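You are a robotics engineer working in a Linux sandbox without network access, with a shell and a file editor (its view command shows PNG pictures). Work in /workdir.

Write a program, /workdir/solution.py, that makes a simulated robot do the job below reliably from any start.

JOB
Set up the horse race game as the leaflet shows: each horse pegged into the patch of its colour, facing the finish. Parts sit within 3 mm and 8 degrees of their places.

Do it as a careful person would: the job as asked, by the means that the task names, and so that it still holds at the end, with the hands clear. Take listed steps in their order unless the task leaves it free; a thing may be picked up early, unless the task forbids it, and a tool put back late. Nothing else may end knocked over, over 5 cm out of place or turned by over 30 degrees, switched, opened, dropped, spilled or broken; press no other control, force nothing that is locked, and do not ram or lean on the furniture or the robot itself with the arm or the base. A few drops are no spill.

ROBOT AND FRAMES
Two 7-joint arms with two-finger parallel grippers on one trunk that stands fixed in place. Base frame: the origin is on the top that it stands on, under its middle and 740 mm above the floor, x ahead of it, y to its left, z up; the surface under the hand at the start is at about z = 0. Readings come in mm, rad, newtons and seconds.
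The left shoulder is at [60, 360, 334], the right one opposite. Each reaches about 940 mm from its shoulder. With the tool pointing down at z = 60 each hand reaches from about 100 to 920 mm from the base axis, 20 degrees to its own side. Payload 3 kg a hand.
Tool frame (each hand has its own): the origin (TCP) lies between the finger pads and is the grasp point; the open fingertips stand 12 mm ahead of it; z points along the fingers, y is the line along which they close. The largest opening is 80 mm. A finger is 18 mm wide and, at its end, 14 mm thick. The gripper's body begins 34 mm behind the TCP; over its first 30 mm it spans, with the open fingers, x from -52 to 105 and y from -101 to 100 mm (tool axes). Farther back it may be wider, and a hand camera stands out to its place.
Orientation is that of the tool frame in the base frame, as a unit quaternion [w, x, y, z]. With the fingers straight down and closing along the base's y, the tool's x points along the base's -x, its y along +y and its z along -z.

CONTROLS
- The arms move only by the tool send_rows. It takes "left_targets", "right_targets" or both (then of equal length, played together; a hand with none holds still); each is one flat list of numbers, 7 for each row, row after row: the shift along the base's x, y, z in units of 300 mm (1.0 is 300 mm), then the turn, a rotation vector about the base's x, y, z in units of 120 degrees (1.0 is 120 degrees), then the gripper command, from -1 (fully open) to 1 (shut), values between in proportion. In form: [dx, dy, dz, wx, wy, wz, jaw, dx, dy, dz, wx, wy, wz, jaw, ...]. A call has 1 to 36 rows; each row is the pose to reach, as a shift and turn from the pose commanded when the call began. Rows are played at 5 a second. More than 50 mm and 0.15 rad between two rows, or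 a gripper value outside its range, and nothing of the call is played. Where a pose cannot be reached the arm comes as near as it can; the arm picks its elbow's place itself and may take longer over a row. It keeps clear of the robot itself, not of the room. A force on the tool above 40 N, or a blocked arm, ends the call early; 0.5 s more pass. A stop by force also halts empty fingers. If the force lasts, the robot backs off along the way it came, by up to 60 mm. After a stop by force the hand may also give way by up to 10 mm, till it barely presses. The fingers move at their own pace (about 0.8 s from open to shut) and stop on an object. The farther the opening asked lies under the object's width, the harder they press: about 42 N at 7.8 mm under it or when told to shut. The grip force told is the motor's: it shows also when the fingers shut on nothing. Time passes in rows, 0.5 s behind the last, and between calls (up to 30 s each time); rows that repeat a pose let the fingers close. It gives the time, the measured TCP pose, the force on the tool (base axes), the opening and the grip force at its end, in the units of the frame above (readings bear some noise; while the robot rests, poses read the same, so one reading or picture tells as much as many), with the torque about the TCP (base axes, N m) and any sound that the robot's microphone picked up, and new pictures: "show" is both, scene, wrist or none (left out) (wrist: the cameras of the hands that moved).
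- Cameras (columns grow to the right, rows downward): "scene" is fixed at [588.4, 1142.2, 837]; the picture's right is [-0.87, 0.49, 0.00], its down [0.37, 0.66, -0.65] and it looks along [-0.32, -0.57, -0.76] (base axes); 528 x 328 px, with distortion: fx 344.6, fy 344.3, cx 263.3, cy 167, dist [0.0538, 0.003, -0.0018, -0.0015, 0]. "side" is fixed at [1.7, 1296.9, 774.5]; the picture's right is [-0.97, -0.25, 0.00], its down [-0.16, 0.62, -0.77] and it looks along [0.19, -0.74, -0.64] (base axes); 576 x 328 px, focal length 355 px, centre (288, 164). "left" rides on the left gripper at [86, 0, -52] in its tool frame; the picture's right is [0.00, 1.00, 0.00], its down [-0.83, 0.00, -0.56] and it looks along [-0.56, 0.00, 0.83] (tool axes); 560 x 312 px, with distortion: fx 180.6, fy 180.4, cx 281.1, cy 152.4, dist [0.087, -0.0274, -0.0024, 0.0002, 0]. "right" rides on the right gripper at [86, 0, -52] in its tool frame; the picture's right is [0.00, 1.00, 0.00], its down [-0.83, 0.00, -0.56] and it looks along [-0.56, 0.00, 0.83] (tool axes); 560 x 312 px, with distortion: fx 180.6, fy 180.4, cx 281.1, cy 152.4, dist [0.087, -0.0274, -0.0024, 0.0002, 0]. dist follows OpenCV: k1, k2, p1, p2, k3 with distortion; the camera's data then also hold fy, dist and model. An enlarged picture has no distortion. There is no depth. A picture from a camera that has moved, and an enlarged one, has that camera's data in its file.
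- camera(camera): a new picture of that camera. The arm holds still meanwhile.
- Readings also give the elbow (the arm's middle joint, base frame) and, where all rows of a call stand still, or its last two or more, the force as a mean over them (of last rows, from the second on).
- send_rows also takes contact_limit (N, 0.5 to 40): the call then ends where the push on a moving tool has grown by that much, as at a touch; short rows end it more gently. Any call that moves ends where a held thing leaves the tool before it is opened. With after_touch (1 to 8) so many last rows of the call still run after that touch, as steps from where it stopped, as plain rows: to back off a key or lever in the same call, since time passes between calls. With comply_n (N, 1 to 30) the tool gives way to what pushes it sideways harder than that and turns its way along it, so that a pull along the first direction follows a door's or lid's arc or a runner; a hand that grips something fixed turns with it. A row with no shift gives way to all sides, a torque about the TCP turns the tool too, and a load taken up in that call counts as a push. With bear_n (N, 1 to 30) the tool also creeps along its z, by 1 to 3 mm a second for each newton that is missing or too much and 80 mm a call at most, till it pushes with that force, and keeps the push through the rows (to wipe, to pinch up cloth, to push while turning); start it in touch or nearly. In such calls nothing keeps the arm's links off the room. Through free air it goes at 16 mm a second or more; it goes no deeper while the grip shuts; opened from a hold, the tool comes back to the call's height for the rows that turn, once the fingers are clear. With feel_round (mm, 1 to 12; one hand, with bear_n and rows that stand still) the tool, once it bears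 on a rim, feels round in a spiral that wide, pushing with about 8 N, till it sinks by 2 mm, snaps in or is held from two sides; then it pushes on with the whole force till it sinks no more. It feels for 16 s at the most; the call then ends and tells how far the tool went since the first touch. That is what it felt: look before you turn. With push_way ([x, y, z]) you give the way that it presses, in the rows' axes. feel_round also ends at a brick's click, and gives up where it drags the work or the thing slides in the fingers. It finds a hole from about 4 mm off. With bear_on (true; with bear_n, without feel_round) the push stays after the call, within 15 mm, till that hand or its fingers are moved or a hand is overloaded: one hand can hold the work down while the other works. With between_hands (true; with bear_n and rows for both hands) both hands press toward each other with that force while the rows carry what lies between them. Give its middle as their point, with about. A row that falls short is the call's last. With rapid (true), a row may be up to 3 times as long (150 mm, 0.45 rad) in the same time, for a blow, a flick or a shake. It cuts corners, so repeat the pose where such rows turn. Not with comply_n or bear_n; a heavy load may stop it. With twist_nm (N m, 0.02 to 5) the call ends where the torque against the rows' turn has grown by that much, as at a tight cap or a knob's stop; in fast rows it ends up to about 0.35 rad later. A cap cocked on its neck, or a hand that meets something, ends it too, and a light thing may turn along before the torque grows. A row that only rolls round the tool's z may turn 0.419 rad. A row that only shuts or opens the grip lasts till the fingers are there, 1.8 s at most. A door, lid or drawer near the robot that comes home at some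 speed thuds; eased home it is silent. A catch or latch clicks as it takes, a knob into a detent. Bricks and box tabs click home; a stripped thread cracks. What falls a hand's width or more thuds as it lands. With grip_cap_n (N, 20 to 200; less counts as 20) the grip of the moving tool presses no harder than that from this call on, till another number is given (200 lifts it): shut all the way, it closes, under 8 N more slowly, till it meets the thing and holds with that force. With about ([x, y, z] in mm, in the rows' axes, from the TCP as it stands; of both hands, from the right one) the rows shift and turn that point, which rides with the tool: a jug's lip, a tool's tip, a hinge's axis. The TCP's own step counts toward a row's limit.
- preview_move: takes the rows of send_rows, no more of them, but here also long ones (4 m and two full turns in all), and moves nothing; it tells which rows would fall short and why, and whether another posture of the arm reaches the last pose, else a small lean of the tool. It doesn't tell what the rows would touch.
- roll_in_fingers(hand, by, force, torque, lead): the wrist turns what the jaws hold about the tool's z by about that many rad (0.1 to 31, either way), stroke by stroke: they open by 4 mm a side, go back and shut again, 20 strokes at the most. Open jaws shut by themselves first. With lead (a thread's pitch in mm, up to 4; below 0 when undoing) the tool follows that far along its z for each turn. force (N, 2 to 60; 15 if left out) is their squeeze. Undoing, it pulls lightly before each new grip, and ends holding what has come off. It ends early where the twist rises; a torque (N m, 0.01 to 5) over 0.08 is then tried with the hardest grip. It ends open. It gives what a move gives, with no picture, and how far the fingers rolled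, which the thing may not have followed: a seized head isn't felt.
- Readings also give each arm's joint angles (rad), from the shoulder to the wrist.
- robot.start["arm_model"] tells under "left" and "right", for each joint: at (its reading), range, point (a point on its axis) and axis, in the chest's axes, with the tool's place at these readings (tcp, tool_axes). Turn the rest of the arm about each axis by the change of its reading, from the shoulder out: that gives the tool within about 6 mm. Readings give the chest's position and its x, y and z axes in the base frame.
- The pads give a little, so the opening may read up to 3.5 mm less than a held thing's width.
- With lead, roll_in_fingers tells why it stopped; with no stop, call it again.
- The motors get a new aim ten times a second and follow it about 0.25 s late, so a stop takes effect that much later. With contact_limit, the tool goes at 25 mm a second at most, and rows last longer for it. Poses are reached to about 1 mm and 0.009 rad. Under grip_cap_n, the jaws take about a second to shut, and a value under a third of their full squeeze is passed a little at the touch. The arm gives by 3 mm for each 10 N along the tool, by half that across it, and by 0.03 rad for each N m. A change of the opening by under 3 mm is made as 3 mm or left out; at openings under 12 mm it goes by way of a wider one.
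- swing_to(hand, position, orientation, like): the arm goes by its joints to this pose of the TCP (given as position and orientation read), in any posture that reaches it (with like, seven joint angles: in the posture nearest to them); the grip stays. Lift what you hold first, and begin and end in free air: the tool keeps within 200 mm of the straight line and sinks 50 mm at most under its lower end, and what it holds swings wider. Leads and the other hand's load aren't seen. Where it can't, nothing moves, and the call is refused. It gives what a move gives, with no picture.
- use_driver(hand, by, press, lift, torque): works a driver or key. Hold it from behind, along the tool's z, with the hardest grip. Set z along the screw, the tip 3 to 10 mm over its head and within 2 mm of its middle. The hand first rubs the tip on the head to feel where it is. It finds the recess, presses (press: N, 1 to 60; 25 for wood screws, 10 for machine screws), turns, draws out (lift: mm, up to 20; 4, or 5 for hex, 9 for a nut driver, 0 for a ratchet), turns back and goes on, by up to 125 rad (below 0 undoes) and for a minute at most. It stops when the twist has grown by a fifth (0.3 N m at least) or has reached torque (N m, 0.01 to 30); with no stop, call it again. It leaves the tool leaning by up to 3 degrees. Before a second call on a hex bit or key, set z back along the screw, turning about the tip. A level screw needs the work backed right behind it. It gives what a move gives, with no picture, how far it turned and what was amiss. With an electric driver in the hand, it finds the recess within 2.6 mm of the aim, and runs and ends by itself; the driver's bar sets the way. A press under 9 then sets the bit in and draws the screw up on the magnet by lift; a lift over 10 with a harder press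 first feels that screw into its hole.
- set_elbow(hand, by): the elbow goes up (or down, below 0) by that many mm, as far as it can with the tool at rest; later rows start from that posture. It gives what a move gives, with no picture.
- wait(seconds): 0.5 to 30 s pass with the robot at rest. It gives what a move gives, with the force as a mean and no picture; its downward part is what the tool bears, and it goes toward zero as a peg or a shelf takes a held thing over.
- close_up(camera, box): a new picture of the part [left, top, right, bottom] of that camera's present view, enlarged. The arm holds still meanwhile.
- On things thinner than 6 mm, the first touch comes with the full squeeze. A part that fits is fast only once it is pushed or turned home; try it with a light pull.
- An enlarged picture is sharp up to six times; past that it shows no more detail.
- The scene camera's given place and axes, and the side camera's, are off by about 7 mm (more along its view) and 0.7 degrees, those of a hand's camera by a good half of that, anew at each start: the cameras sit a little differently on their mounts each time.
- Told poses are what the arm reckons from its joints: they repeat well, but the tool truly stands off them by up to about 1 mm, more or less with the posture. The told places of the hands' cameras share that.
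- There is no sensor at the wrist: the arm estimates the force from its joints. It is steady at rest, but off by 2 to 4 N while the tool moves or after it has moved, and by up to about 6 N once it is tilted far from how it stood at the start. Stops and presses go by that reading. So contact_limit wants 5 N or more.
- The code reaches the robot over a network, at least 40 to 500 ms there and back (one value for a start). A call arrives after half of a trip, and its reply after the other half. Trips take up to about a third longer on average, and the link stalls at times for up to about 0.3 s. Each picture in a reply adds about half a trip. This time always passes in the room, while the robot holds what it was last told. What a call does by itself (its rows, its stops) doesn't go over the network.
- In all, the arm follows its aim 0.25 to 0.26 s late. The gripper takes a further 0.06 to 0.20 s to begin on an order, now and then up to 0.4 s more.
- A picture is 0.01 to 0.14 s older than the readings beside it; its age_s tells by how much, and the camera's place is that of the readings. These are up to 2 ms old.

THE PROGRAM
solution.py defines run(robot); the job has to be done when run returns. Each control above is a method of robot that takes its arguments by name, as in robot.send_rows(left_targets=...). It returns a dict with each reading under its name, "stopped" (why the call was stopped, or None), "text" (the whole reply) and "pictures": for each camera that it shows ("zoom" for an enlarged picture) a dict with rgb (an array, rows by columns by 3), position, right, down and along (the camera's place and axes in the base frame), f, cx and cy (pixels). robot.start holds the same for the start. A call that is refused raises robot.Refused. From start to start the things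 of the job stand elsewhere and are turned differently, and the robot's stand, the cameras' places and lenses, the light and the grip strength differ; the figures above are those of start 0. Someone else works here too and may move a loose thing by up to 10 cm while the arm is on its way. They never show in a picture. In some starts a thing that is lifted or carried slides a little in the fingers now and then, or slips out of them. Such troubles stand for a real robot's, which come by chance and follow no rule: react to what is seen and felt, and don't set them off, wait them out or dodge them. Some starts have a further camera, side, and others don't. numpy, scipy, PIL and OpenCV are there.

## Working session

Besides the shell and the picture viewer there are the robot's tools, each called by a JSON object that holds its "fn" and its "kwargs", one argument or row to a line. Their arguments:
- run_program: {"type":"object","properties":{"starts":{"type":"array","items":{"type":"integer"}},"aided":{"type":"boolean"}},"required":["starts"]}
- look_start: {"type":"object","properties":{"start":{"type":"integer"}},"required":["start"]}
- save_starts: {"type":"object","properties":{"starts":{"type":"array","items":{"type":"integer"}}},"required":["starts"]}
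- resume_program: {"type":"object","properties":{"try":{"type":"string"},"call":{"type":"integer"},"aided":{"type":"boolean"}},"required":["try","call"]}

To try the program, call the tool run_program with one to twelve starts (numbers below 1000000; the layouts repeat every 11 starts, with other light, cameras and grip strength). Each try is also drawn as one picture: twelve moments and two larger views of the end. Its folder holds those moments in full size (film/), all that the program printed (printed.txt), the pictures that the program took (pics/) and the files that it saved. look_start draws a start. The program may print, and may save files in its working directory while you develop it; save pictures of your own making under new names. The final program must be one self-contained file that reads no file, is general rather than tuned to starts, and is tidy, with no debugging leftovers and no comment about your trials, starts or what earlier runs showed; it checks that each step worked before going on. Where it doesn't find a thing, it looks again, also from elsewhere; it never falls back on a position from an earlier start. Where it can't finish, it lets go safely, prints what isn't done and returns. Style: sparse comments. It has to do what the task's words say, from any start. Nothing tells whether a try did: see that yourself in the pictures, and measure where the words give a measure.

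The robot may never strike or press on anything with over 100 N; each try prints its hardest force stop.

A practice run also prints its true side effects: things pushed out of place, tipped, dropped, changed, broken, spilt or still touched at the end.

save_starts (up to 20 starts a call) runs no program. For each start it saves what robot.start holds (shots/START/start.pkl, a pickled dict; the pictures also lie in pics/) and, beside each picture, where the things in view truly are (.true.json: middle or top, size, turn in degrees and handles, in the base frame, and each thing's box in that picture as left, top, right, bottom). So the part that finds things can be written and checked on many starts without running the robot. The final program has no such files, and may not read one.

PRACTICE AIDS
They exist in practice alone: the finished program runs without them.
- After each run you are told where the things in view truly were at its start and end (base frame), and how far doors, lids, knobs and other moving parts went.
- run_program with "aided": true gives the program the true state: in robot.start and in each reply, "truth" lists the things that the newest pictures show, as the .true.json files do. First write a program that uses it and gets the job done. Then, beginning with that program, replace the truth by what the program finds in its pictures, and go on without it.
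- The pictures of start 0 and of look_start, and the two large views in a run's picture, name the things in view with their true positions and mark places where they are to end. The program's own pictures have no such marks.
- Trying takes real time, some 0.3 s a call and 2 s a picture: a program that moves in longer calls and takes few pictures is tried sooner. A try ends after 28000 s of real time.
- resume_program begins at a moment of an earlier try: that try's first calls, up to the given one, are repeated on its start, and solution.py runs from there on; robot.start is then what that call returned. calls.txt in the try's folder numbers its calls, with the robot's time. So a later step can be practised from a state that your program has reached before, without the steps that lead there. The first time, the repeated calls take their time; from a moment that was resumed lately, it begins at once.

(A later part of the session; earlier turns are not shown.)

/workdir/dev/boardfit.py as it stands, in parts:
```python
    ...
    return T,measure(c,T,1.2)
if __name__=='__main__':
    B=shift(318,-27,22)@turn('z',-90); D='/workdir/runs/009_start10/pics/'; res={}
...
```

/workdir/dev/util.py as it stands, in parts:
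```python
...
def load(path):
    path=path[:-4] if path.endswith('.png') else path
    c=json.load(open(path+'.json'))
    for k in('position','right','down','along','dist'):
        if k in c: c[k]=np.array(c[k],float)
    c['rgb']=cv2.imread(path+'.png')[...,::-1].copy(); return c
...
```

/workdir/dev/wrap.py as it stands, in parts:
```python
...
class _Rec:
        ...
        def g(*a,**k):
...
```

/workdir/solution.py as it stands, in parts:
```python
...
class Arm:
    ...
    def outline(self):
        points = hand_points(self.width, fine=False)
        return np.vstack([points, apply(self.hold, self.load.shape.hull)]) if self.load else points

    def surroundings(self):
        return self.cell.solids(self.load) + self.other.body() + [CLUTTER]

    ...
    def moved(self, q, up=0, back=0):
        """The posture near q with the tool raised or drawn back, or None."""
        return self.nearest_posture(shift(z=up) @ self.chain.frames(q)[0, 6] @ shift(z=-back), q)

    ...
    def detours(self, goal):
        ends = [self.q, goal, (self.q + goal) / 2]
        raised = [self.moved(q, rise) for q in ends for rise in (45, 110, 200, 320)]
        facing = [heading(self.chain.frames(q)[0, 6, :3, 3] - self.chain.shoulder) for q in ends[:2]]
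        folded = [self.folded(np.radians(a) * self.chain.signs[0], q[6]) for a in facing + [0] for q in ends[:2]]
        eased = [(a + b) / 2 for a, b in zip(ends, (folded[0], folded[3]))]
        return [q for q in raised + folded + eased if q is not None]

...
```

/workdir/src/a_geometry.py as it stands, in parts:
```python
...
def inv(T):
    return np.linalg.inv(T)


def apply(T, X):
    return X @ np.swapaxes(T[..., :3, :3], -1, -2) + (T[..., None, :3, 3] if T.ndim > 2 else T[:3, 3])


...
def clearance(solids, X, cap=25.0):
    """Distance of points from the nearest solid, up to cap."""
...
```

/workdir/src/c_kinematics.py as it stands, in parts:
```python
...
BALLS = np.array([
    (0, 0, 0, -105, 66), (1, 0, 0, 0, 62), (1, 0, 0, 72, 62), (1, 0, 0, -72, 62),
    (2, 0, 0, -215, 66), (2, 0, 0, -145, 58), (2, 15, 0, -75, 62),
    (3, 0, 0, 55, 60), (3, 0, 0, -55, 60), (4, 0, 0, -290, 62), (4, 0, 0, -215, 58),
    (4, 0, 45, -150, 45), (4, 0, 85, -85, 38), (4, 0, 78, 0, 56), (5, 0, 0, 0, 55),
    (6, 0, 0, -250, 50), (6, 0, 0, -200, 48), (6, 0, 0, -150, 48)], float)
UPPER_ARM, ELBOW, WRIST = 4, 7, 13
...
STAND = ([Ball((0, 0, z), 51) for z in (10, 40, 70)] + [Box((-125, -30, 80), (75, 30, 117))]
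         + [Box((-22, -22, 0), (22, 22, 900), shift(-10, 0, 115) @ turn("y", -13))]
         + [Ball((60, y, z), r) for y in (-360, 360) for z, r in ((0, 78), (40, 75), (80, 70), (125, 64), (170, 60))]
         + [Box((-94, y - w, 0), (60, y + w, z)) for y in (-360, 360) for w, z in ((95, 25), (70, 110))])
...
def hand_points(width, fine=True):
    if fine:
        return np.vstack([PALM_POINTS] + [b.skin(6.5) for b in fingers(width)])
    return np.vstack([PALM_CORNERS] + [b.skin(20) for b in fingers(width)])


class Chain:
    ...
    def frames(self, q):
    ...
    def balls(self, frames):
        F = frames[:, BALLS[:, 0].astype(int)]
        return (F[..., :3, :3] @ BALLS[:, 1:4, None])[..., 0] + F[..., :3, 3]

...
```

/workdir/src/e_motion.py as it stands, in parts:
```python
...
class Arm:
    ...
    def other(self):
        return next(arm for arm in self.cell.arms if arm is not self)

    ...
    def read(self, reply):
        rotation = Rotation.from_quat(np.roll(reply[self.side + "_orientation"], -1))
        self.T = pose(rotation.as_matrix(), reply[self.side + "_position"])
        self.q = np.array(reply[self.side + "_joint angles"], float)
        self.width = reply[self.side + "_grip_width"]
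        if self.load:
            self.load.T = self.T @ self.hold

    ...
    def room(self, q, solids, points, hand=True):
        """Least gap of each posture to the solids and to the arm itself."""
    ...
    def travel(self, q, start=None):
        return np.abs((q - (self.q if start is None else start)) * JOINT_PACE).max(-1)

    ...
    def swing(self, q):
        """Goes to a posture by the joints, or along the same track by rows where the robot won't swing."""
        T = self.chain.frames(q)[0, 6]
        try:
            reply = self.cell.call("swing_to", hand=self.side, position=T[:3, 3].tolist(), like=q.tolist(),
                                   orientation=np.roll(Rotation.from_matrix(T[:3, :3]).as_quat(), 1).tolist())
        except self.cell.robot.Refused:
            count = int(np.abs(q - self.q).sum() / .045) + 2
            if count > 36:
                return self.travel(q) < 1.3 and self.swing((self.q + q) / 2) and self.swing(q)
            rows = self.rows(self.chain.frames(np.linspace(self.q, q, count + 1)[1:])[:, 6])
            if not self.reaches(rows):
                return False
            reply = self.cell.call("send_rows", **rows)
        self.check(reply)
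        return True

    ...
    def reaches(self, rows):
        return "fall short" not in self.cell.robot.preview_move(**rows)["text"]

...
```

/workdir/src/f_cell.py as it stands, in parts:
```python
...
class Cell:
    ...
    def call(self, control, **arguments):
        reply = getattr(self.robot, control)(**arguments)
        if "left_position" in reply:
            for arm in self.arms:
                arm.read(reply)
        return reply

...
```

```bash
cd /workdir; cat > dev/rec.py <<'E'
import sys,glob,json,time,pickle,os
ORDER='a_geometry b_shapes b2_models c_kinematics d_vision d2_matching g_finding e_motion f_cell h_planning i_survey j_job'.split()
LIBS=ORDER
exec(open('/workdir/dev/lib.py').read())
def records(run):
    f=open(glob.glob(f'/workdir/runs/{run}*/rec.pkl')[0],'rb'); o=[]
    try:
        while True: o.append(pickle.load(f))
    except (EOFError,pickle.UnpicklingError): pass
    return o
def decode(r):
    return dict(r,pictures={c:dict(p,rgb=cv2.imdecode(np.frombuffer(p['rgb'],np.uint8),1)) for c,p in r['pictures'].items()})
class Fake:
    Refused=Exception
    def __init__(s,start): s.start=start
E
cat > dev/r1.py <<'E'
exec(open('/workdir/dev/rec.py').read())
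rows=[]
def gaps(c,a,q0,q,qo):
    o=[]
    body=a.other.body(qo)
    for qq in (q[None],np.linspace(q0,q,15)):
        fr=a.chain.frames(qq); balls=a.chain.balls(fr); X=apply(fr[:,6],hand_points(40,False))
        o+=[min(clearance(body,X,150).min(),(clearance(body,balls[:,UPPER_ARM:],200)-BALLS[UPPER_ARM:,4]).min()),
            min(clearance(STAND,X,150).min(),(clearance(STAND,balls[:,UPPER_ARM+1:],200)-BALLS[UPPER_ARM+1:,4]).min()), a.room(qq,[],hand_points(40,False)).min() ]
    return np.array(o)
for run in sys.argv[1:]:
    R=records(run); c=Cell(Fake(R[0]))
    for n,(name,k,r) in enumerate(R[1:],1):
        if name=='swing_to':
            a=c.arms[k['hand']=='right']; q=np.array(k['like']); g=gaps(c,a,a.q,q,a.other.q)
            if isinstance(r,str) or g[:5].min()<25 and min(g[[0,1,3,4]])<50: print(n,'REF' if isinstance(r,str) else 'ok ',a.side[0],np.array(k['position']).round(),g.round(),q.round(1),'tr',a.travel(q).round(1))
        if name=='preview_move' and 'fall short' in r['text']: print('    ',r['text'][:330].replace('\n',' '))
        if not isinstance(r,str) and 'left_position' in r:
            for a in c.arms: a.read(r)
E
python3 dev/r1.py 015_start3 | cut -c1-260 | head -70
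```

```text
119 REF l [406. 712. 238.] [134. 138.  25. 134.  34.  25.] [-0.5 -0.1 -0.3  2.6 -1.2  0.4  0.1] tr 0.9
281 ok  r [ 59. 175.  92.] [73. 13. 25. 63. 13. 25.] [ 0.7  0.5  0.7  2.4 -0.6  0.2 -0.2] tr 0.4
287 ok  r [196. 157. 129.] [56. 80. 25. 51. 12. 25.] [ 0.6  0.4  0.7  2.3 -0.5  0.7 -1.8] tr 0.8
304 REF l [ 314. -271.  105.] [ 76. 100.  25.  76. 100.  25.] [ 1.1  0.8  0.1  1.4 -0.2  1.2 -0.3] tr 0.6
306 REF l [ 314. -271.  105.] [ 76. 100.  25.  76. 100.  25.] [ 1.1  0.8  0.1  1.4 -0.2  1.2 -0.3] tr 0.3
375 REF l [  91. -103.   89.] [92. 28. 25. 89. 28. 25.] [ 1.4  0.2  0.1  2.5 -0.1  0.4 -3.1] tr 1.1
377 REF l [  91. -103.   89.] [92. 28. 25. 89. 28. 25.] [ 1.4  0.2  0.1  2.5 -0.1  0.4 -3.1] tr 0.5
379 REF l [  91. -103.   89.] [92. 28. 25. 89. 28. 25.] [ 1.4  0.2  0.1  2.5 -0.1  0.4 -3.1] tr 0.3
388 REF l [202. 156. 144.] [134. 122.  25. 134. 102.  25.] [-0.6  0.2  1.7  2.7  2.8 -0.5 -0.1] tr 1.1
389 REF l [291.  55. 140.] [134. 118.  25. 134. 102.  25.] [-0.2  0.2  1.4  2.6  2.  -0.3 -0.8] tr 0.6
402 REF l [ 134. -206.   89.] [23. 18. 25. 23. 18. 25.] [1.2 0.5 0.2 2.1 0.3 0.6 1.2] tr 1.5
404 REF l [ 134. -206.   89.] [23. 18. 25. 23. 18. 25.] [1.2 0.5 0.2 2.1 0.3 0.6 1.2] tr 0.7
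406 REF l [ 134. -206.   89.] [23. 18. 25. 23. 18. 25.] [1.2 0.5 0.2 2.1 0.3 0.6 1.2] tr 0.4
408 REF l [ 134. -206.   89.] [23. 18. 25. 23. 18. 25.] [1.2 0.5 0.2 2.1 0.3 0.6 1.2] tr 0.2
     left hand would fall short: row 19, 20, 21, 22, 23, 24 (row 19: the arm would meet the robot's body; short by 5.0 mm and 0.017 rad; no clear posture reaches the last pose from here; it does with the tool turned by [-0.244, 0.0, 0.07] rad about the base ax
411 REF l [ 134. -206.   89.] [23. 19. 25. 23. 19. 25.] [ 1.2  0.5  0.2  2.1  0.3  0.6 -2. ] tr 1.5
415 REF l [ 134. -206.   89.] [23. 19. 25. 23. 19. 25.] [ 1.2  0.5  0.2  2.1  0.3  0.6 -2. ] tr 0.7
417 REF l [ 134. -206.   89.] [23. 19. 25. 23. 19. 25.] [ 1.2  0.5  0.2  2.1  0.3  0.6 -2. ] tr 0.4
419 REF l [ 134. -206.   89.] [23. 19. 25. 23. 19. 25.] [ 1.2  0.5  0.2  2.1  0.3  0.6 -2. ] tr 0.2
     left hand would fall short: row 19, 20, 21 (row 19: the arm would meet the robot's body; short by 3.0 mm and 0.017 rad; no clear posture reaches the last pose from here; it does with the tool turned by [-0.244, 0.0, 0.07] rad about the base axes)
422 REF l [ 134. -206.   89.] [23. 18. 25. 23. 17. 25.] [ 0.8  0.6  0.6  2.1 -0.1  0.6  1.4] tr 1.5
424 REF l [ 134. -206.   89.] [23. 18. 25. 23. 17. 25.] [ 0.8  0.6  0.6  2.1 -0.1  0.6  1.4] tr 0.7
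425 ok  l [ 161. -200.  119.] [35. 33. 25. 23. 33. 25.] [0.8 0.5 0.5 2.1 0.  0.7 0.6] tr 0.4
426 REF l [ 134. -206.   89.] [23. 18. 25. 23. 17. 25.] [ 0.8  0.6  0.6  2.1 -0.1  0.6  1.4] tr 0.4
     left hand would fall short: row 9, 10, 11, 12, 13, 14, 15, 16, 17, 18, 19, 20, 21, 22, 23 (row 9: the arm would meet the robot's body; short by 5.0 mm and 0.07 rad; no clear posture reaches the last pose from here; it does with the tool turned by [-0.244,
429 REF l [ 134. -206.   89.] [23. 19. 25. 23. 19. 25.] [ 0.8  0.6  0.6  2.1 -0.1  0.6 -1.8] tr 1.2
431 REF l [ 134. -206.   89.] [23. 19. 25. 23. 19. 25.] [ 0.8  0.6  0.6  2.1 -0.1  0.6 -1.8] tr 0.6
     left hand would fall short: row 28, 29, 30, 31 (row 28: the arm would meet the robot's body; short by 1.0 mm and 0.087 rad; no clear posture reaches the last pose from here; it does with the tool turned by [-0.175, 0.192, 0.052] rad about the base axes)
433 REF l [ 134. -206.   89.] [23. 19. 25. 23. 19. 25.] [ 0.8  0.6  0.6  2.1 -0.1  0.6 -1.8] tr 0.6
     left hand would fall short: row 28, 29, 30, 31 (row 28: the arm would meet the robot's body; short by 1.0 mm and 0.087 rad; no clear posture reaches the last pose from here; it does with the tool turned by [-0.175, 0.192, 0.052] rad about the base axes)
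437 REF l [ 134. -206.   89.] [23. 18. 25. 23. 15. 25.] [ 1.8  0.5 -0.4  2.1  0.7  0.8  0.9] tr 0.6
438 REF l [ 134. -190.   87.] [26. 22. 25. 26. 22. 25.] [ 1.5  0.5 -0.1  2.1  0.5  0.8  0.6] tr 0.3
     left hand would fall short: row 8, 9, 10, 11, 12, 13, 14, 15, 16, 17, 18, 19, 20, 21, 22, 23, 24, 25, 26, 27, 28, 29, 30 (row 8: the arm would meet the robot's body; short by 4.0 mm and 0.052 rad; no clear posture reaches the last pose from here; it does 
440 REF l [ 134. -190.  132.] [22. 26. 25. 22. 26. 25.] [ 1.5  0.4 -0.1  2.1  0.4  0.9  0.6] tr 0.4
443 REF l [ 134. -206.   89.] [23. 18. 25. 21. 15. 25.] [ 1.8  0.5 -0.4  2.1  0.7  0.8  0.9] tr 0.6
444 REF l [ 130. -195.  101.] [23. 18. 25. 21. 18. 25.] [ 1.5  0.5 -0.1  2.1  0.5  0.8  0.8] tr 0.3
     left hand would fall short: row 11, 12, 13, 14, 15, 16, 17, 18, 19, 20, 21, 22, 23, 24 (row 11: the arm would meet the robot's body; short by 4.0 mm and 0.035 rad; no clear posture reaches the last pose from here; it does with the tool turned by [-0.244, 
447 REF l [ 134. -206.   89.] [23. 19. 25. 22. 19. 25.] [ 1.8  0.5 -0.4  2.1  0.7  0.8 -2.3] tr 1.5
448 ok  l [ 130. -194.  145.] [20. 70. 25. 15. 24. 25.] [ 1.5  0.4 -0.1  2.1  0.4  0.9 -0.7] tr 0.7
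449 REF l [ 134. -206.   89.] [23. 19. 25. 19. 19. 25.] [ 1.8  0.5 -0.4  2.1  0.7  0.8 -2.3] tr 0.8
450 REF l [ 128. -199.  113.] [21. 64. 25. 19. 64. 25.] [ 1.6  0.4 -0.2  2.1  0.6  0.8 -1.5] tr 0.4
453 REF l [ 134. -206.   89.] [23. 19. 25. 23. 19. 25.] [ 1.8  0.5 -0.4  2.1  0.7  0.8 -2.3] tr 0.5
454 REF l [ 130. -199.   93.] [25. 47. 25. 23. 47. 25.] [ 1.6  0.5 -0.2  2.1  0.5  0.8 -1.8] tr 0.2
457 REF l [ 134. -206.   89.] [23. 19. 25. 23. 19. 25.] [ 1.8  0.5 -0.4  2.1  0.7  0.8 -2.3] tr 0.5
458 REF l [ 131. -198.   81.] [25. 35. 25. 24. 35. 25.] [ 1.5  0.5 -0.1  2.1  0.5  0.7 -2. ] tr 0.3
461 REF l [ 134. -206.   89.] [23. 19. 25. 23. 19. 25.] [ 1.8  0.5 -0.4  2.1  0.7  0.8 -2.3] tr 0.6
462 REF l [ 133. -196.   75.] [26. 29. 25. 25. 29. 25.] [ 1.5  0.5 -0.1  2.1  0.5  0.7 -2.1] tr 0.3
     left hand would fall short: row 6, 7, 8, 9, 10, 11, 12, 13, 14, 15, 16, 17, 18, 19, 20, 21, 22, 23, 24 (row 6: the arm would meet the robot's body; short by 3.0 mm and 0.017 rad; no clear posture reaches the last pose from here; it does with the tool turn
464 ok  l [548. 187. 264.] [134. 138.  25.  25.  35.  25.] [ 0.2  0.   0.1  2.2  0.2  1.  -1.3] tr 1.0
```

```bash
cd /workdir; cut -c1-190 runs/015_start3/log.txt | tail -42 | grep -v "rows . [12] " | uniq | sed 's/stopped in row/st/; s/(.* hand).*//'; sed -n '136,144p' runs/015_start3/calls.txt
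```

```text
 508  745.1  100     fit gauge post 0.76 [-0.3 -0.1  1.4 -0.3 -0.7 -0. ] yaw -75.3 tilt 0.7 | true [-1.2 -0.3  1.7] yaw -90.0 tilt 0
 508  745.1  100  plan post [ 415.3 -247.6  116.1] 0.1 [l c0.1 tilt1 roll-0 at[-0.  0. 58.] w15+7]
 508  745.1  100   place
 510  748.4  100     fit gauge post 0.72 [-0.8 -0.1  0.8  0.1  0.3  0. ] yaw 3.7 tilt 0.2 | true [-1.8  0.7  2.1] yaw -11.0 tilt 1
 510  748.4  100     fit aim board 0.75 [ 1.9 -0.3 -0.2  0.2  0.2  0.1] yaw -86.0 tilt 0.1 | true [-1.7 -0.2  1.4] yaw -86.0 tilt 0
 512  752.0  100     fit gauge post 0.73 [-0.4 -0.   0.6 -0.   0.8  0. ] yaw 4.2 tilt 0.9 | true [-2.   0.1  2.4] yaw -10.0 tilt 1
 512  752.0  100     fit aim board 0.76 [ 1.5 -0.2 -0.2  0.2  0.3  0.1] yaw -86.0 tilt 0.1 | true [-1.3 -0.3  1.4] yaw -86.0 tilt 0
 513  755.0  100    rows l 7 [218.2 -88.2  79. ] F [ 0.9 -0.8 -0.6] w 14.0 st 7 
 513  755.0  100    height -0.8 [-0.1 -0.5 -0.9]
 516  757.9  100     fit inspect post 0.75 [ 1.5 -0.3  0.   0.1 -0.1  0. ] yaw -86.1 tilt 0.4 | true [-1.2 -0.3  1.6] yaw -10.0 tilt 0
 516  757.9  100 ===  beam [116.   0.  76.]
 516  757.9  101  plan beam [ 354.3 -354.3   13. ] 1.1 [r c0.2 tilt0 roll0 at[-55.   0.  18.] w16+14] [r c0.0 tilt0 roll0 at[-55.   0.  18.] w16+7]
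 516  757.9  101   pick
 522  770.9  101     fit inspect beam 0.40 [-5.6 -7.   0.1 -0.   0.   0.3] yaw 4.8 tilt 0.0 | true [50.3 20.4 -0.1] yaw -85.0 tilt 0
 522  770.9  101 HUNT beam
 530  779.5  102 tour [array([ 264.5, -622.2,  345.3]), array([ 521.9, -613.9,  367.2])]
 530  779.5  104    search beam [(1.12, 400, -341, 13), (0.77, 400, -336, 8), (0.62, 400, -340, 8), (0.44, 400, -348, 13)]
 530  779.5  104 stock; missing [] True
 530  779.5  104  plan beam [ 399.9 -341.2   13. ] 1.2 [r c0.1 tilt0 roll-0 at[-75.   0.  18.] w16+14] [r c0.0 tilt0 roll0 at[-75.   0.  18.] w16+7]
 530  779.5  104   pick
 534  786.1  104     fit inspect beam 0.81 [-2.2  0.4 -0.6  0.  -0.1  0.1] yaw 4.9 tilt 0.1 | true [ 1.3 -0.2  0.6] yaw -85.0 tilt 0
 535  789.7  104    rows r 4 [ 472.5 -334.9   17.5] F [-0.2 -1.   1.4] w 30.0 None
 536  790.8  104    closed True 16.0 16
 538  792.1  104     fit gauge beam 0.74 [-0.9  0.2  1.9  0.1 -0.1  0.1] yaw -175.0 tilt 0.1 | true [2.3 0.7 2.1] yaw -85.0 tilt 0
 538  792.1  104  plan beam [ 396.8 -341.6   70. ] 0.0 [r c0.0 tilt0 roll0 at[-76.  -0.  21.] w17+7]
 538  792.1  104   place
 540  794.3  104     fit gauge beam 0.76 [ 0.1  0.2 -2.5 -0.  -1.1 -0.1] yaw -175.9 tilt 0.9 | true [ 1.8  0.3 -0.5] yaw -86.0 tilt 1
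 540  794.3  104     fit aim board 0.62 [-0.1 -0.   0.3  0.2  0.3  0.1] yaw -86.1 tilt 0.1 | true [ 0.3 -0.5  0.9] yaw -86.0 tilt 0
 540  794.3  104  plan beam [339.5 -78.9 172.7] 0.0 [r c0.0 tilt2 roll0 at[-76.  -1.  20.] w17+7]
 540  794.3  104   place
 542  796.4  105     fit gauge beam 0.76 [-0.1 -0.1 -0.  -0.  -0.1 -0. ] yaw -176.0 tilt 0.2 | true [1.7 0.3 0.1] yaw -86.0 tilt 1
 542  796.4  105     fit aim board 0.62 [-0.   0.4  0.2  0.1  0.3  0. ] yaw -86.1 tilt 0.1 | true [ 0.2 -0.9  1. ] yaw -86.0 tilt 0
 544  799.3  105     fit gauge beam 0.73 [-0.1 -0.1  2.4  0.   1.3  0.1] yaw -176.1 tilt 1.5 | true [ 1.9 -0.1  2. ] yaw -86.0 tilt 2
 544  799.3  105     fit aim board 0.64 [-0.   0.3  0.   0.2  0.3  0. ] yaw -86.1 tilt 0.1 | true [ 0.2 -0.8  1.2] yaw -86.0 tilt 0
 545  801.9  105    rows r 7 [416.9 -72.7 114.8] F [ 0.4 -0.7  5.2] w 16.0 None
 545  801.9  105    height -1.8 [ 0.7  1.2 -2.1]
 548  804.8  105     fit inspect beam 0.71 [ 0.7  0.5 -1.  -0.   0.3  0.1] yaw 4.0 tilt 0.1 | true [0.2 0.6 1. ] yaw -86.0 tilt 0
 550  809.5  105 end
136 229.6 s swing_to
137 232.4 s swing_to
138 232.6 s close_up
139 235.2 s send_rows
140 235.4 s close_up
141 237.4 s send_rows
142 238.5 s send_rows
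143 238.7 s close_up
144 240.6 s send_rows
```

```bash
cd /workdir; cat > dev/replay.py <<'E'
# usage: exec; G=replay(run, hooks) runs the run's own program against its record
import sys,glob,pickle,os,time,numpy as np,cv2
np.set_printoptions(precision=2,suppress=True,linewidth=200)
sys.path.insert(0,'/workdir/dev')
class Done(BaseException): pass
class Replay:
    class Refused(Exception): pass
    def __init__(s,run,stop=10**9):
        s.dir=glob.glob(f'/workdir/runs/{run}*')[0]; s.f=open(s.dir+'/rec.pkl','rb'); s.start=pickle.load(s.f); s.n=0; s.stop=stop; s.truth=[]
    def __getattr__(s,name):
        def f(**k):
            s.n+=1
            if s.n>s.stop: raise Done
            try: nm,kk,r=pickle.load(s.f)
            except EOFError: raise Done
            assert nm==name,(s.n,nm,name)
            if isinstance(r,str): raise s.Refused(r)
            s.truth=r.get('truth') or s.truth
            return dict(r,pictures={c:dict(p,rgb=cv2.imdecode(np.frombuffer(p['rgb'],np.uint8),1)) for c,p in r['pictures'].items()})
        return f
def program(R):
    G={'__name__':'sol'}; src=open(R.dir+'/solution.py').read().split('\n# DEV')[0]; exec(compile(src,'sol','exec'),G); return G
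E
cat > dev/r2.py <<'E'
exec(open('/workdir/dev/replay.py').read())
R=Replay('015_start3',280); G=program(R); globals().update({k:v for k,v in G.items() if k[0]!='_'})
old=Arm.approach
def approach(a,q,up=0,back=0):
    try: old(a,q,up,back)
    except Halt:
        goal=a.moved(q,up,back); print(R.n,'FAILED',a.side,'from',a.q,a.T[:3,3],'to',q,goal)
        if goal is not None:
            S,P=a.surroundings(),a.outline(); nodes=[a.q,goal]+a.detours(goal); print(a.room(np.array(nodes),S,P))
            for j,n in enumerate(nodes):
                if j>1: print(j,n,a.chain.frames(n)[0,6,:3,3].round(),a.room(np.linspace(a.q,n,30),S,P).min().round(1),a.room(np.linspace(goal,n,30),S,P)[[0,1,2,3,5,8,12,16,20,25]].round())
        raise
Arm.approach=approach
try: G['run'](R)
except Done: pass
E
time python3 dev/r2.py | cut -c1-170 | head -70
```

```text
110 FAILED left from [ 0.58  0.08  0.1   2.67  0.    0.39 -0.83] [382.6  97.6 109.7] to [-1.    0.23  0.03  2.92 -2.26  0.01 -0.12] None
Trying again: the left arm has no way there
Trying again: the black horse did not go in
Trying again: the black horse did not go in
Trying again: the orange horse did not go in
Trying again: the orange horse did not go in
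Trying again: the orange horse did not go in
276 FAILED right from [ 1.36  0.39 -0.15  2.27  0.41  0.33 -0.76] [270.  165.6 102.5] to [ 1.57  0.58  0.03  2.07 -0.23  0.73 -0.36] [ 1.5   0.45  0.1   2.09 -0.24  0.84 
[ 25.     3.87  25.    25.    25.    25.    -5.34 -15.22 -33.57 -53.74  13.79  15.87  13.33  25.    25.    25.    25.    24.44  25.    25.    25.     9.89]
2 [ 1.39  0.29 -0.19  2.28  0.32  0.42 -0.69] [270. 165. 147.] 25.0 [  4.  -2.  -7. -11. -17. -17.  -2.  25.  25.  25.]
3 [ 1.41  0.15 -0.23  2.27  0.21  0.56 -0.6 ] [270. 165. 212.] 25.0 [  4.  -2.  -7. -11. -16. -13.   1.  25.  25.  25.]
4 [ 2.35  0.01 -1.18  2.19  0.13  0.77 -0.53] [270. 165. 302.] 25.0 [  4.  -1.  -5.  -8. -11. -14.  -2.  20.  25.  25.]
5 [ 1.27 -0.09 -0.1   1.99  0.08  1.07 -0.48] [270. 165. 422.] 25.0 [  4.  -4.  -9. -12. -21. -21.  -3.   9.  25.  25.]
6 [ 1.42  0.36  0.2   2.09 -0.25  0.94 -0.36] [ 59. 175. 137.] -14.3 [ 4.  4.  4.  4.  4.  4.  5.  4.  1. -3.]
7 [ 1.63  0.24 -0.02  2.07 -0.15  1.06 -0.45] [ 59. 175. 202.] -15.2 [  4.   4.   4.   4.   4.  -0.  -8. -14. -17. -17.]
8 [ 1.38  0.13  0.25  1.97 -0.17  1.27 -0.45] [ 59. 175. 292.] -33.6 [  4.   3.   3.   3.  -5. -17. -25. -24. -33. -29.]
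9 [ 1.87  0.07 -0.26  1.75 -0.12  1.55 -0.52] [ 59. 175. 412.] -58.9 [  4.   2.   2.  -6. -21. -36. -46. -51. -60. -43.]
10 [ 1.44  0.33 -0.03  2.18  0.07  0.68 -0.56] [146. 185. 136.] 13.8 [  4.   1.  -2.  -5.  -9. -15. -17. -15.  -8.   3.]
11 [ 1.52  0.2  -0.11  2.16  0.08  0.82 -0.56] [146. 185. 201.] 15.9 [  4.   1.  -2.  -5.  -9. -12. -13. -12.  -4.   5.]
12 [ 1.09  0.08  0.32  2.08  0.01  1.03 -0.5 ] [146. 185. 291.] 11.5 [  4.  -0.  -4.  -6.  -9. -15. -17. -11.  -3.   2.]
13 [ 2.62 -0.01 -1.21  1.86  0.02  1.33 -0.5 ] [146. 185. 411.] 4.1 [  4.   1.  -1.  -5. -18. -29. -29. -21. -11.  -5.]
14 [ 1.19 -0.45  0.    2.35  0.    1.24 -0.76] [214.  26. 402.] 25.0 [ 4. -1. -3. -2. -3.  6. 25. 25. 25. 25.]
15 [ 1.19 -0.45  0.    2.35  0.    1.24 -0.36] [214.  26. 402.] 25.0 [ 4. -1. -3. -2. -3. 10. 25. 25. 25. 25.]
16 [ 1.57 -0.45  0.    2.35  0.    1.24 -0.76] [ 59.  55. 402.] 25.0 [ 4.  5.  7.  3.  0.  1.  5.  7.  4. 15.]
17 [ 1.57 -0.45  0.    2.35  0.    1.24 -0.36] [ 59.  55. 402.] 24.4 [ 4.  5.  7.  3.  0.  2.  6.  7.  4. 15.]
18 [ 0.   -0.45  0.    2.35  0.    1.24 -0.76] [ 475. -360.  402.] 25.0 [  4. -16. -24. -16.  25.  25.  25.  25.  25.  25.]
19 [ 0.   -0.45  0.    2.35  0.    1.24 -0.36] [ 475. -360.  402.] 25.0 [  4. -16. -24. -16.  25.  25.  25.  25.  25.  25.]
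20 [ 1.28 -0.03 -0.07  2.31  0.2   0.78 -0.76] [232. 134. 266.] 25.0 [  4.  -2.  -6.  -9. -11.  -7.  10.  25.  25.  25.]
21 [ 1.54  0.    0.05  2.22 -0.12  1.04 -0.36] [ 67. 141. 268.] 9.9 [4. 4. 5. 6. 5. 0. 2. 2. 3. 8.]
Trying again: the right arm has no way there
277 FAILED right from [ 1.36  0.39 -0.15  2.27  0.41  0.33 -0.76] [270.  165.6 102.6] to [ 1.35  0.6   0.25  2.06 -0.41  0.77 -0.24] [ 1.21  0.49  0.41  2.08 -0.43  0.88 
[ 25.     3.87  25.    25.    25.    25.    -5.34 -15.22 -33.57 -53.74  11.58  13.77  13.14  25.    25.    25.    23.91  25.    25.    25.     7.65]
2 [ 1.39  0.29 -0.19  2.28  0.32  0.42 -0.69] [270. 165. 147.] 25.0 [  4.  -2.  -7. -11. -18. -20.  -7.  20.  25.  25.]
3 [ 1.41  0.15 -0.23  2.27  0.21  0.56 -0.6 ] [270. 165. 212.] 25.0 [  4.  -2.  -7. -11. -17. -17.  -1.  21.  25.  25.]
4 [ 2.35  0.01 -1.18  2.19  0.13  0.77 -0.53] [270. 165. 302.] 25.0 [  4.  -1.  -5.  -9. -15. -15.  -5.  18.  25.  25.]
5 [ 1.27 -0.09 -0.1   1.99  0.08  1.07 -0.48] [270. 165. 422.] 25.0 [  4.  -4. -10. -14. -22. -21.  -6.  12.  25.  25.]
6 [ 1.06  0.42  0.57  2.08 -0.43  0.98 -0.24] [ 59. 175. 137.] -18.7 [ 4.  4.  4.  4.  4.  4.  5.  4.  1. -3.]
7 [ 1.21  0.27  0.42  2.06 -0.27  1.08 -0.36] [ 59. 175. 202.] -15.2 [  4.   4.   3.   3.   4.  -1.  -8. -14. -17. -17.]
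8 [ 1.38  0.13  0.25  1.97 -0.17  1.27 -0.45] [ 59. 175. 292.] -33.6 [  4.   3.   2.   2.  -4. -16. -25. -26. -33. -30.]
9 [ 0.74  0.11  0.93  1.75 -0.2   1.57 -0.45] [ 59. 175. 412.] -60.0 [  4.   1.  -1.  -9. -24. -36. -42. -36. -45. -51.]
10 [ 1.26  0.34  0.16  2.18 -0.01  0.7  -0.5 ] [139. 180. 128.] 11.6 [  4.   1.  -2.  -5.  -9. -15. -19. -19. -13.   0.]
11 [ 1.2   0.22  0.22  2.16  0.    0.84 -0.5 ] [139. 180. 193.] 13.8 [  4.   1.  -2.  -5. -10. -14. -13. -13.  -7.   5.]
12 [ 1.    0.09  0.42  2.08  0.01  1.05 -0.5 ] [139. 180. 283.] 12.7 [  4.  -0.  -4.  -7. -10. -15. -14. -11.  -0.   3.]
13 [ 1.19 -0.45  0.    2.35  0.    1.24 -0.76] [214.  26. 402.] 25.0 [ 4. -1. -3. -3. -4.  6. 25. 25. 25. 25.]
14 [ 1.19 -0.45  0.    2.35  0.    1.24 -0.24] [214.  26. 402.] 25.0 [ 4. -1. -3. -3. -4. 10. 25. 25. 25. 25.]
15 [ 1.57 -0.45  0.    2.35  0.    1.24 -0.76] [ 59.  55. 402.] 25.0 [ 4.  5.  8.  5.  1.  6.  5.  4.  0. 12.]
16 [ 1.57 -0.45  0.    2.35  0.    1.24 -0.24] [ 59.  55. 402.] 23.9 [ 4.  5.  8.  5.  1.  6.  8.  4.  0. 12.]
17 [ 0.   -0.45  0.    2.35  0.    1.24 -0.76] [ 475. -360.  402.] 25.0 [  4. -16. -25. -19.  25.  25.  25.  25.  25.  25.]
18 [ 0.   -0.45  0.    2.35  0.    1.24 -0.24] [ 475. -360.  402.] 25.0 [  4. -16. -25. -19.  25.  25.  25.  25.  25.  25.]
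19 [ 1.28 -0.03 -0.07  2.31  0.2   0.78 -0.76] [232. 134. 266.] 25.0 [  4.  -1.  -6.  -9. -13.  -8.   6.  25.  25.  25.]
20 [ 1.39  0.02  0.2   2.22 -0.21  1.06 -0.24] [ 78. 139. 261.] 7.6 [4. 4. 5. 6. 7. 2. 1. 6. 6. 8.]
Trying again: the right arm has no way there
278 FAILED right from [ 1.36  0.39 -0.15  2.27  0.41  0.33 -0.76] [270.  165.6 102.6] to [ 1.06  0.68  0.55  2.03 -0.66  0.85 -0.08] [ 0.88  0.61  0.76  2.06 -0.67  0.98 
[ 25.     3.87  25.    25.    25.    25.    -5.34 -15.22 -33.57 -53.74   1.95  12.6   14.48  16.52  25.    25.    25.    21.88  25.    25.    25.     6.38]
2 [ 1.39  0.29 -0.19  2.28  0.32  0.42 -0.69] [270. 165. 147.] 25.0 [  4.  -1.  -5.  -9. -15. -20. -13.  10.  25.  25.]
3 [ 1.41  0.15 -0.23  2.27  0.21  0.56 -0.6 ] [270. 165. 212.] 25.0 [  4.  -1.  -5.  -9. -16. -22. -14.  12.  25.  25.]
4 [ 2.35  0.01 -1.18  2.19  0.13  0.77 -0.53] [270. 165. 302.] 25.0 [  4.   1.  -2.  -5. -12. -23. -20.   8.  25.  25.]
5 [ 1.27 -0.09 -0.1   1.99  0.08  1.07 -0.48] [270. 165. 422.] 25.0 [  4.  -4. -11. -17. -25. -29. -11.  19.  25.  25.]
6 [ 0.73  0.58  0.94  2.06 -0.67  1.09 -0.08] [ 59. 175. 137.] -23.2 [ 4.  4.  4.  4.  4.  4.  5.  4.  1. -3.]
7 [ 0.8   0.37  0.86  2.05 -0.44  1.13 -0.24] [ 59. 175. 202.] -15.2 [  4.   3.   3.   3.   3.  -1.  -9. -15. -17. -17.]
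8 [ 0.78  0.2   0.88  1.97 -0.29  1.29 -0.36] [ 59. 175. 292.] -33.6 [  4.   2.   1.   1.  -7. -18. -26. -23. -31. -28.]
9 [ 0.74  0.11  0.93  1.75 -0.2   1.57 -0.45] [ 59. 175. 412.] -60.0 [  4.  -0.  -3.  -8. -23. -37. -39. -37. -44. -51.]
10 [ 1.09  0.4   0.34  2.18 -0.09  0.74 -0.44] [124. 167. 106.] 2.0 [  4.   1.  -1.  -3.  -8. -14. -20. -22. -20. -11.]
11 [ 1.14  0.26  0.3   2.17 -0.01  0.88 -0.5 ] [124. 167. 171.] 12.6 [  4.   1.  -1.  -4.  -9. -15. -20. -20. -12.  -1.]
12 [ 0.91  0.13  0.53  2.1   0.01  1.09 -0.5 ] [124. 167. 261.] 14.1 [  4.   0.  -3.  -7. -11. -14. -17. -11.  -3.  13.]
13 [ 0.05  0.04  1.39  1.9   0.03  1.38 -0.5 ] [124. 167. 381.] 6.2 [  4.  -3.  -8. -11. -20. -27. -13.  -6.  10.  20.]
14 [ 1.19 -0.45  0.    2.35  0.    1.24 -0.76] [214.  26. 402.] 25.0 [ 4.  0. -3. -5. -6.  1. 25. 25. 25. 25.]
15 [ 1.19 -0.45  0.    2.35  0.    1.24 -0.08] [214.  26. 402.] 25.0 [ 4.  0. -3. -5. -6.  1. 25. 25. 25. 25.]
16 [ 1.57 -0.45  0.    2.35  0.    1.24 -0.76] [ 59.  55. 402.] 25.0 [ 4.  6.  8. 11.  8.  6.  9.  2. -5.  6.]
17 [ 1.57 -0.45  0.    2.35  0.    1.24 -0.08] [ 59.  55. 402.] 21.9 [ 4.  6.  8. 11.  8.  6.  9.  2. -5.  6.]
real	1m17.498s
user	1m16.722s
sys	0m0.345s
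```

```bash
cd /workdir; cat > solution.py <<'E'
import numpy as np
from scipy.spatial.transform import Rotation as Ro
np.set_printoptions(precision=1,suppress=True,linewidth=200)
def run(robot):
    S=dict(r=robot.start); log=open('log.txt','w')
    P=lambda: np.array(S['r']['left_position']); O=lambda: Ro.from_quat(np.roll(S['r']['left_orientation'],-1))
    R0=O(); seat=np.array([238.3,97.3,43.1])
    def go(pts,yaw=0,**k):
        w=(Ro.from_rotvec([0,0,np.radians(yaw)])*R0*O().inv()).as_rotvec()/np.radians(120)
        t=S['r']['t']; S['r']=robot.send_rows(left_targets=[float(v) for p in pts for v in [*((p-P())/300),*w,1]],**k); return S['r']['t']-t
    for method in 'plain20 comply feel bear'.split():
      for dx,dy,yaw in ((0,0,0),(.7,0,0),(-1.2,0,0),(0,1.2,0),(0,-1.8,0),(2,1,0),(.5,0,3)):
        at=lambda z: seat+[dx,dy,z]
        go([P()+[0,0,4],at(20)],yaw); go([at(15)],yaw)
        if method=='plain20': t=go([at(z) for z in(12,9,6,3,0,-3,-6)],yaw,contact_limit=20)
        if method=='comply': t=go([at(z) for z in(12,10,8,6,3,0,-3)],yaw,contact_limit=14,comply_n=2)
        if method in('feel','bear'):
            t=go([at(z) for z in(12,9,6,3,0,-3)],yaw,contact_limit=6); print('   first',P()-seat,file=log)
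            k=dict(feel_round=3) if method=='feel' else dict(comply_n=2)
            t+=go([P()]*(2 if method=='feel' else 10),yaw,bear_n=10,push_way=[0,0,-1],**k)
        r=S['r']; print(method,dx,dy,yaw,'->',P()-seat,np.degrees((O()*R0.inv()).as_rotvec()),f't {t:.1f} F',np.array(r['left_force']),r['stopped'],file=log,flush=True)
        if method=='feel' or dx==.7: print('      ',r['text'][:420].replace('\n',' | '),file=log)
    go([P()+[0,0,4],seat+[0,0,20]]); robot.close_up(camera='left',box=[140,60,420,216])
E
```

```text
(no output)
```

{"fn": "resume_program", "kwargs": {
  "try": "015_start3",
  "call": 139,
  "aided": true
}}

```text
start 3: the program ran to its end; ended at 394 s after 100 calls; force stops 1, the hardest at 40 N; side effects: rg black is still touched; picture: runs/016_start3/film.png
truly, at the start (base frame, mm): race track board middle [333.0, 36.0, 11.0], turned -86.0 degrees; red horse middle [214.0, 465.0, 25.0], turned -81.0 degrees; blue horse middle [457.0, 277.0, 25.0], turned 90.0 degrees; yellow horse middle [279.0, 502.0, 25.0], turned 74.0 degrees; purple horse middle [59.0, 175.0, 25.0], turned 123.0 degrees; orange horse middle [500.0, 296.0, 25.0], turned -97.0 degrees; black horse middle [438.0, 504.0, 25.0], turned -158.0 degrees; white fence middle [225.0, -248.0, 30.0], turned -90.0 degrees; white fence middle [93.0, -128.0, 20.0], turned 95.0 degrees; white fence middle [315.0, -248.0, 30.0], turned -90.0 degrees; white fence middle [111.0, -207.0, 20.0], turned -1.0 degrees; striped post middle [415.0, -200.0, 58.0], turned -90.0 degrees; striped post middle [415.0, -248.0, 58.0], turned -90.0 degrees; little gold cup middle [516.0, -275.0, 25.0], turned 66.0 degrees; finish beam middle [357.0, -355.0, 13.0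], turned -85.0 degrees; race game leaflet middle [615.0, 16.0, 133.0], turned -90.0 degrees
truly, at the end (base frame, mm): race track board middle [333.0, 37.0, 11.0], turned -86.0 degrees; red horse middle [412.0, 176.0, 37.0], turned -85.0 degrees; blue horse middle [381.0, 109.0, 37.0], turned -86.0 degrees; yellow horse middle [340.0, 170.0, 37.0], turned -85.0 degrees; purple horse middle [59.0, 175.0, 25.0], turned 123.0 degrees; orange horse middle [500.0, 296.0, 25.0], turned -97.0 degrees; black horse middle [238.0, 99.0, 55.0], turned -86.0 degrees; white fence middle [225.0, -248.0, 30.0], turned -90.0 degrees; white fence middle [93.0, -128.0, 20.0], turned 95.0 degrees; white fence middle [315.0, -248.0, 30.0], turned -90.0 degrees; white fence middle [111.0, -207.0, 20.0], turned -1.0 degrees; striped post middle [415.0, -200.0, 58.0], turned -90.0 degrees; striped post middle [415.0, -248.0, 58.0], turned -90.0 degrees; little gold cup middle [516.0, -275.0, 25.0], turned 66.0 degrees; finish beam middle [357.0, -355.0, 13.0], turned -85.0 degrees; horse block middle [325.0, 330.0, 10.0], turned -90.0 degrees
```

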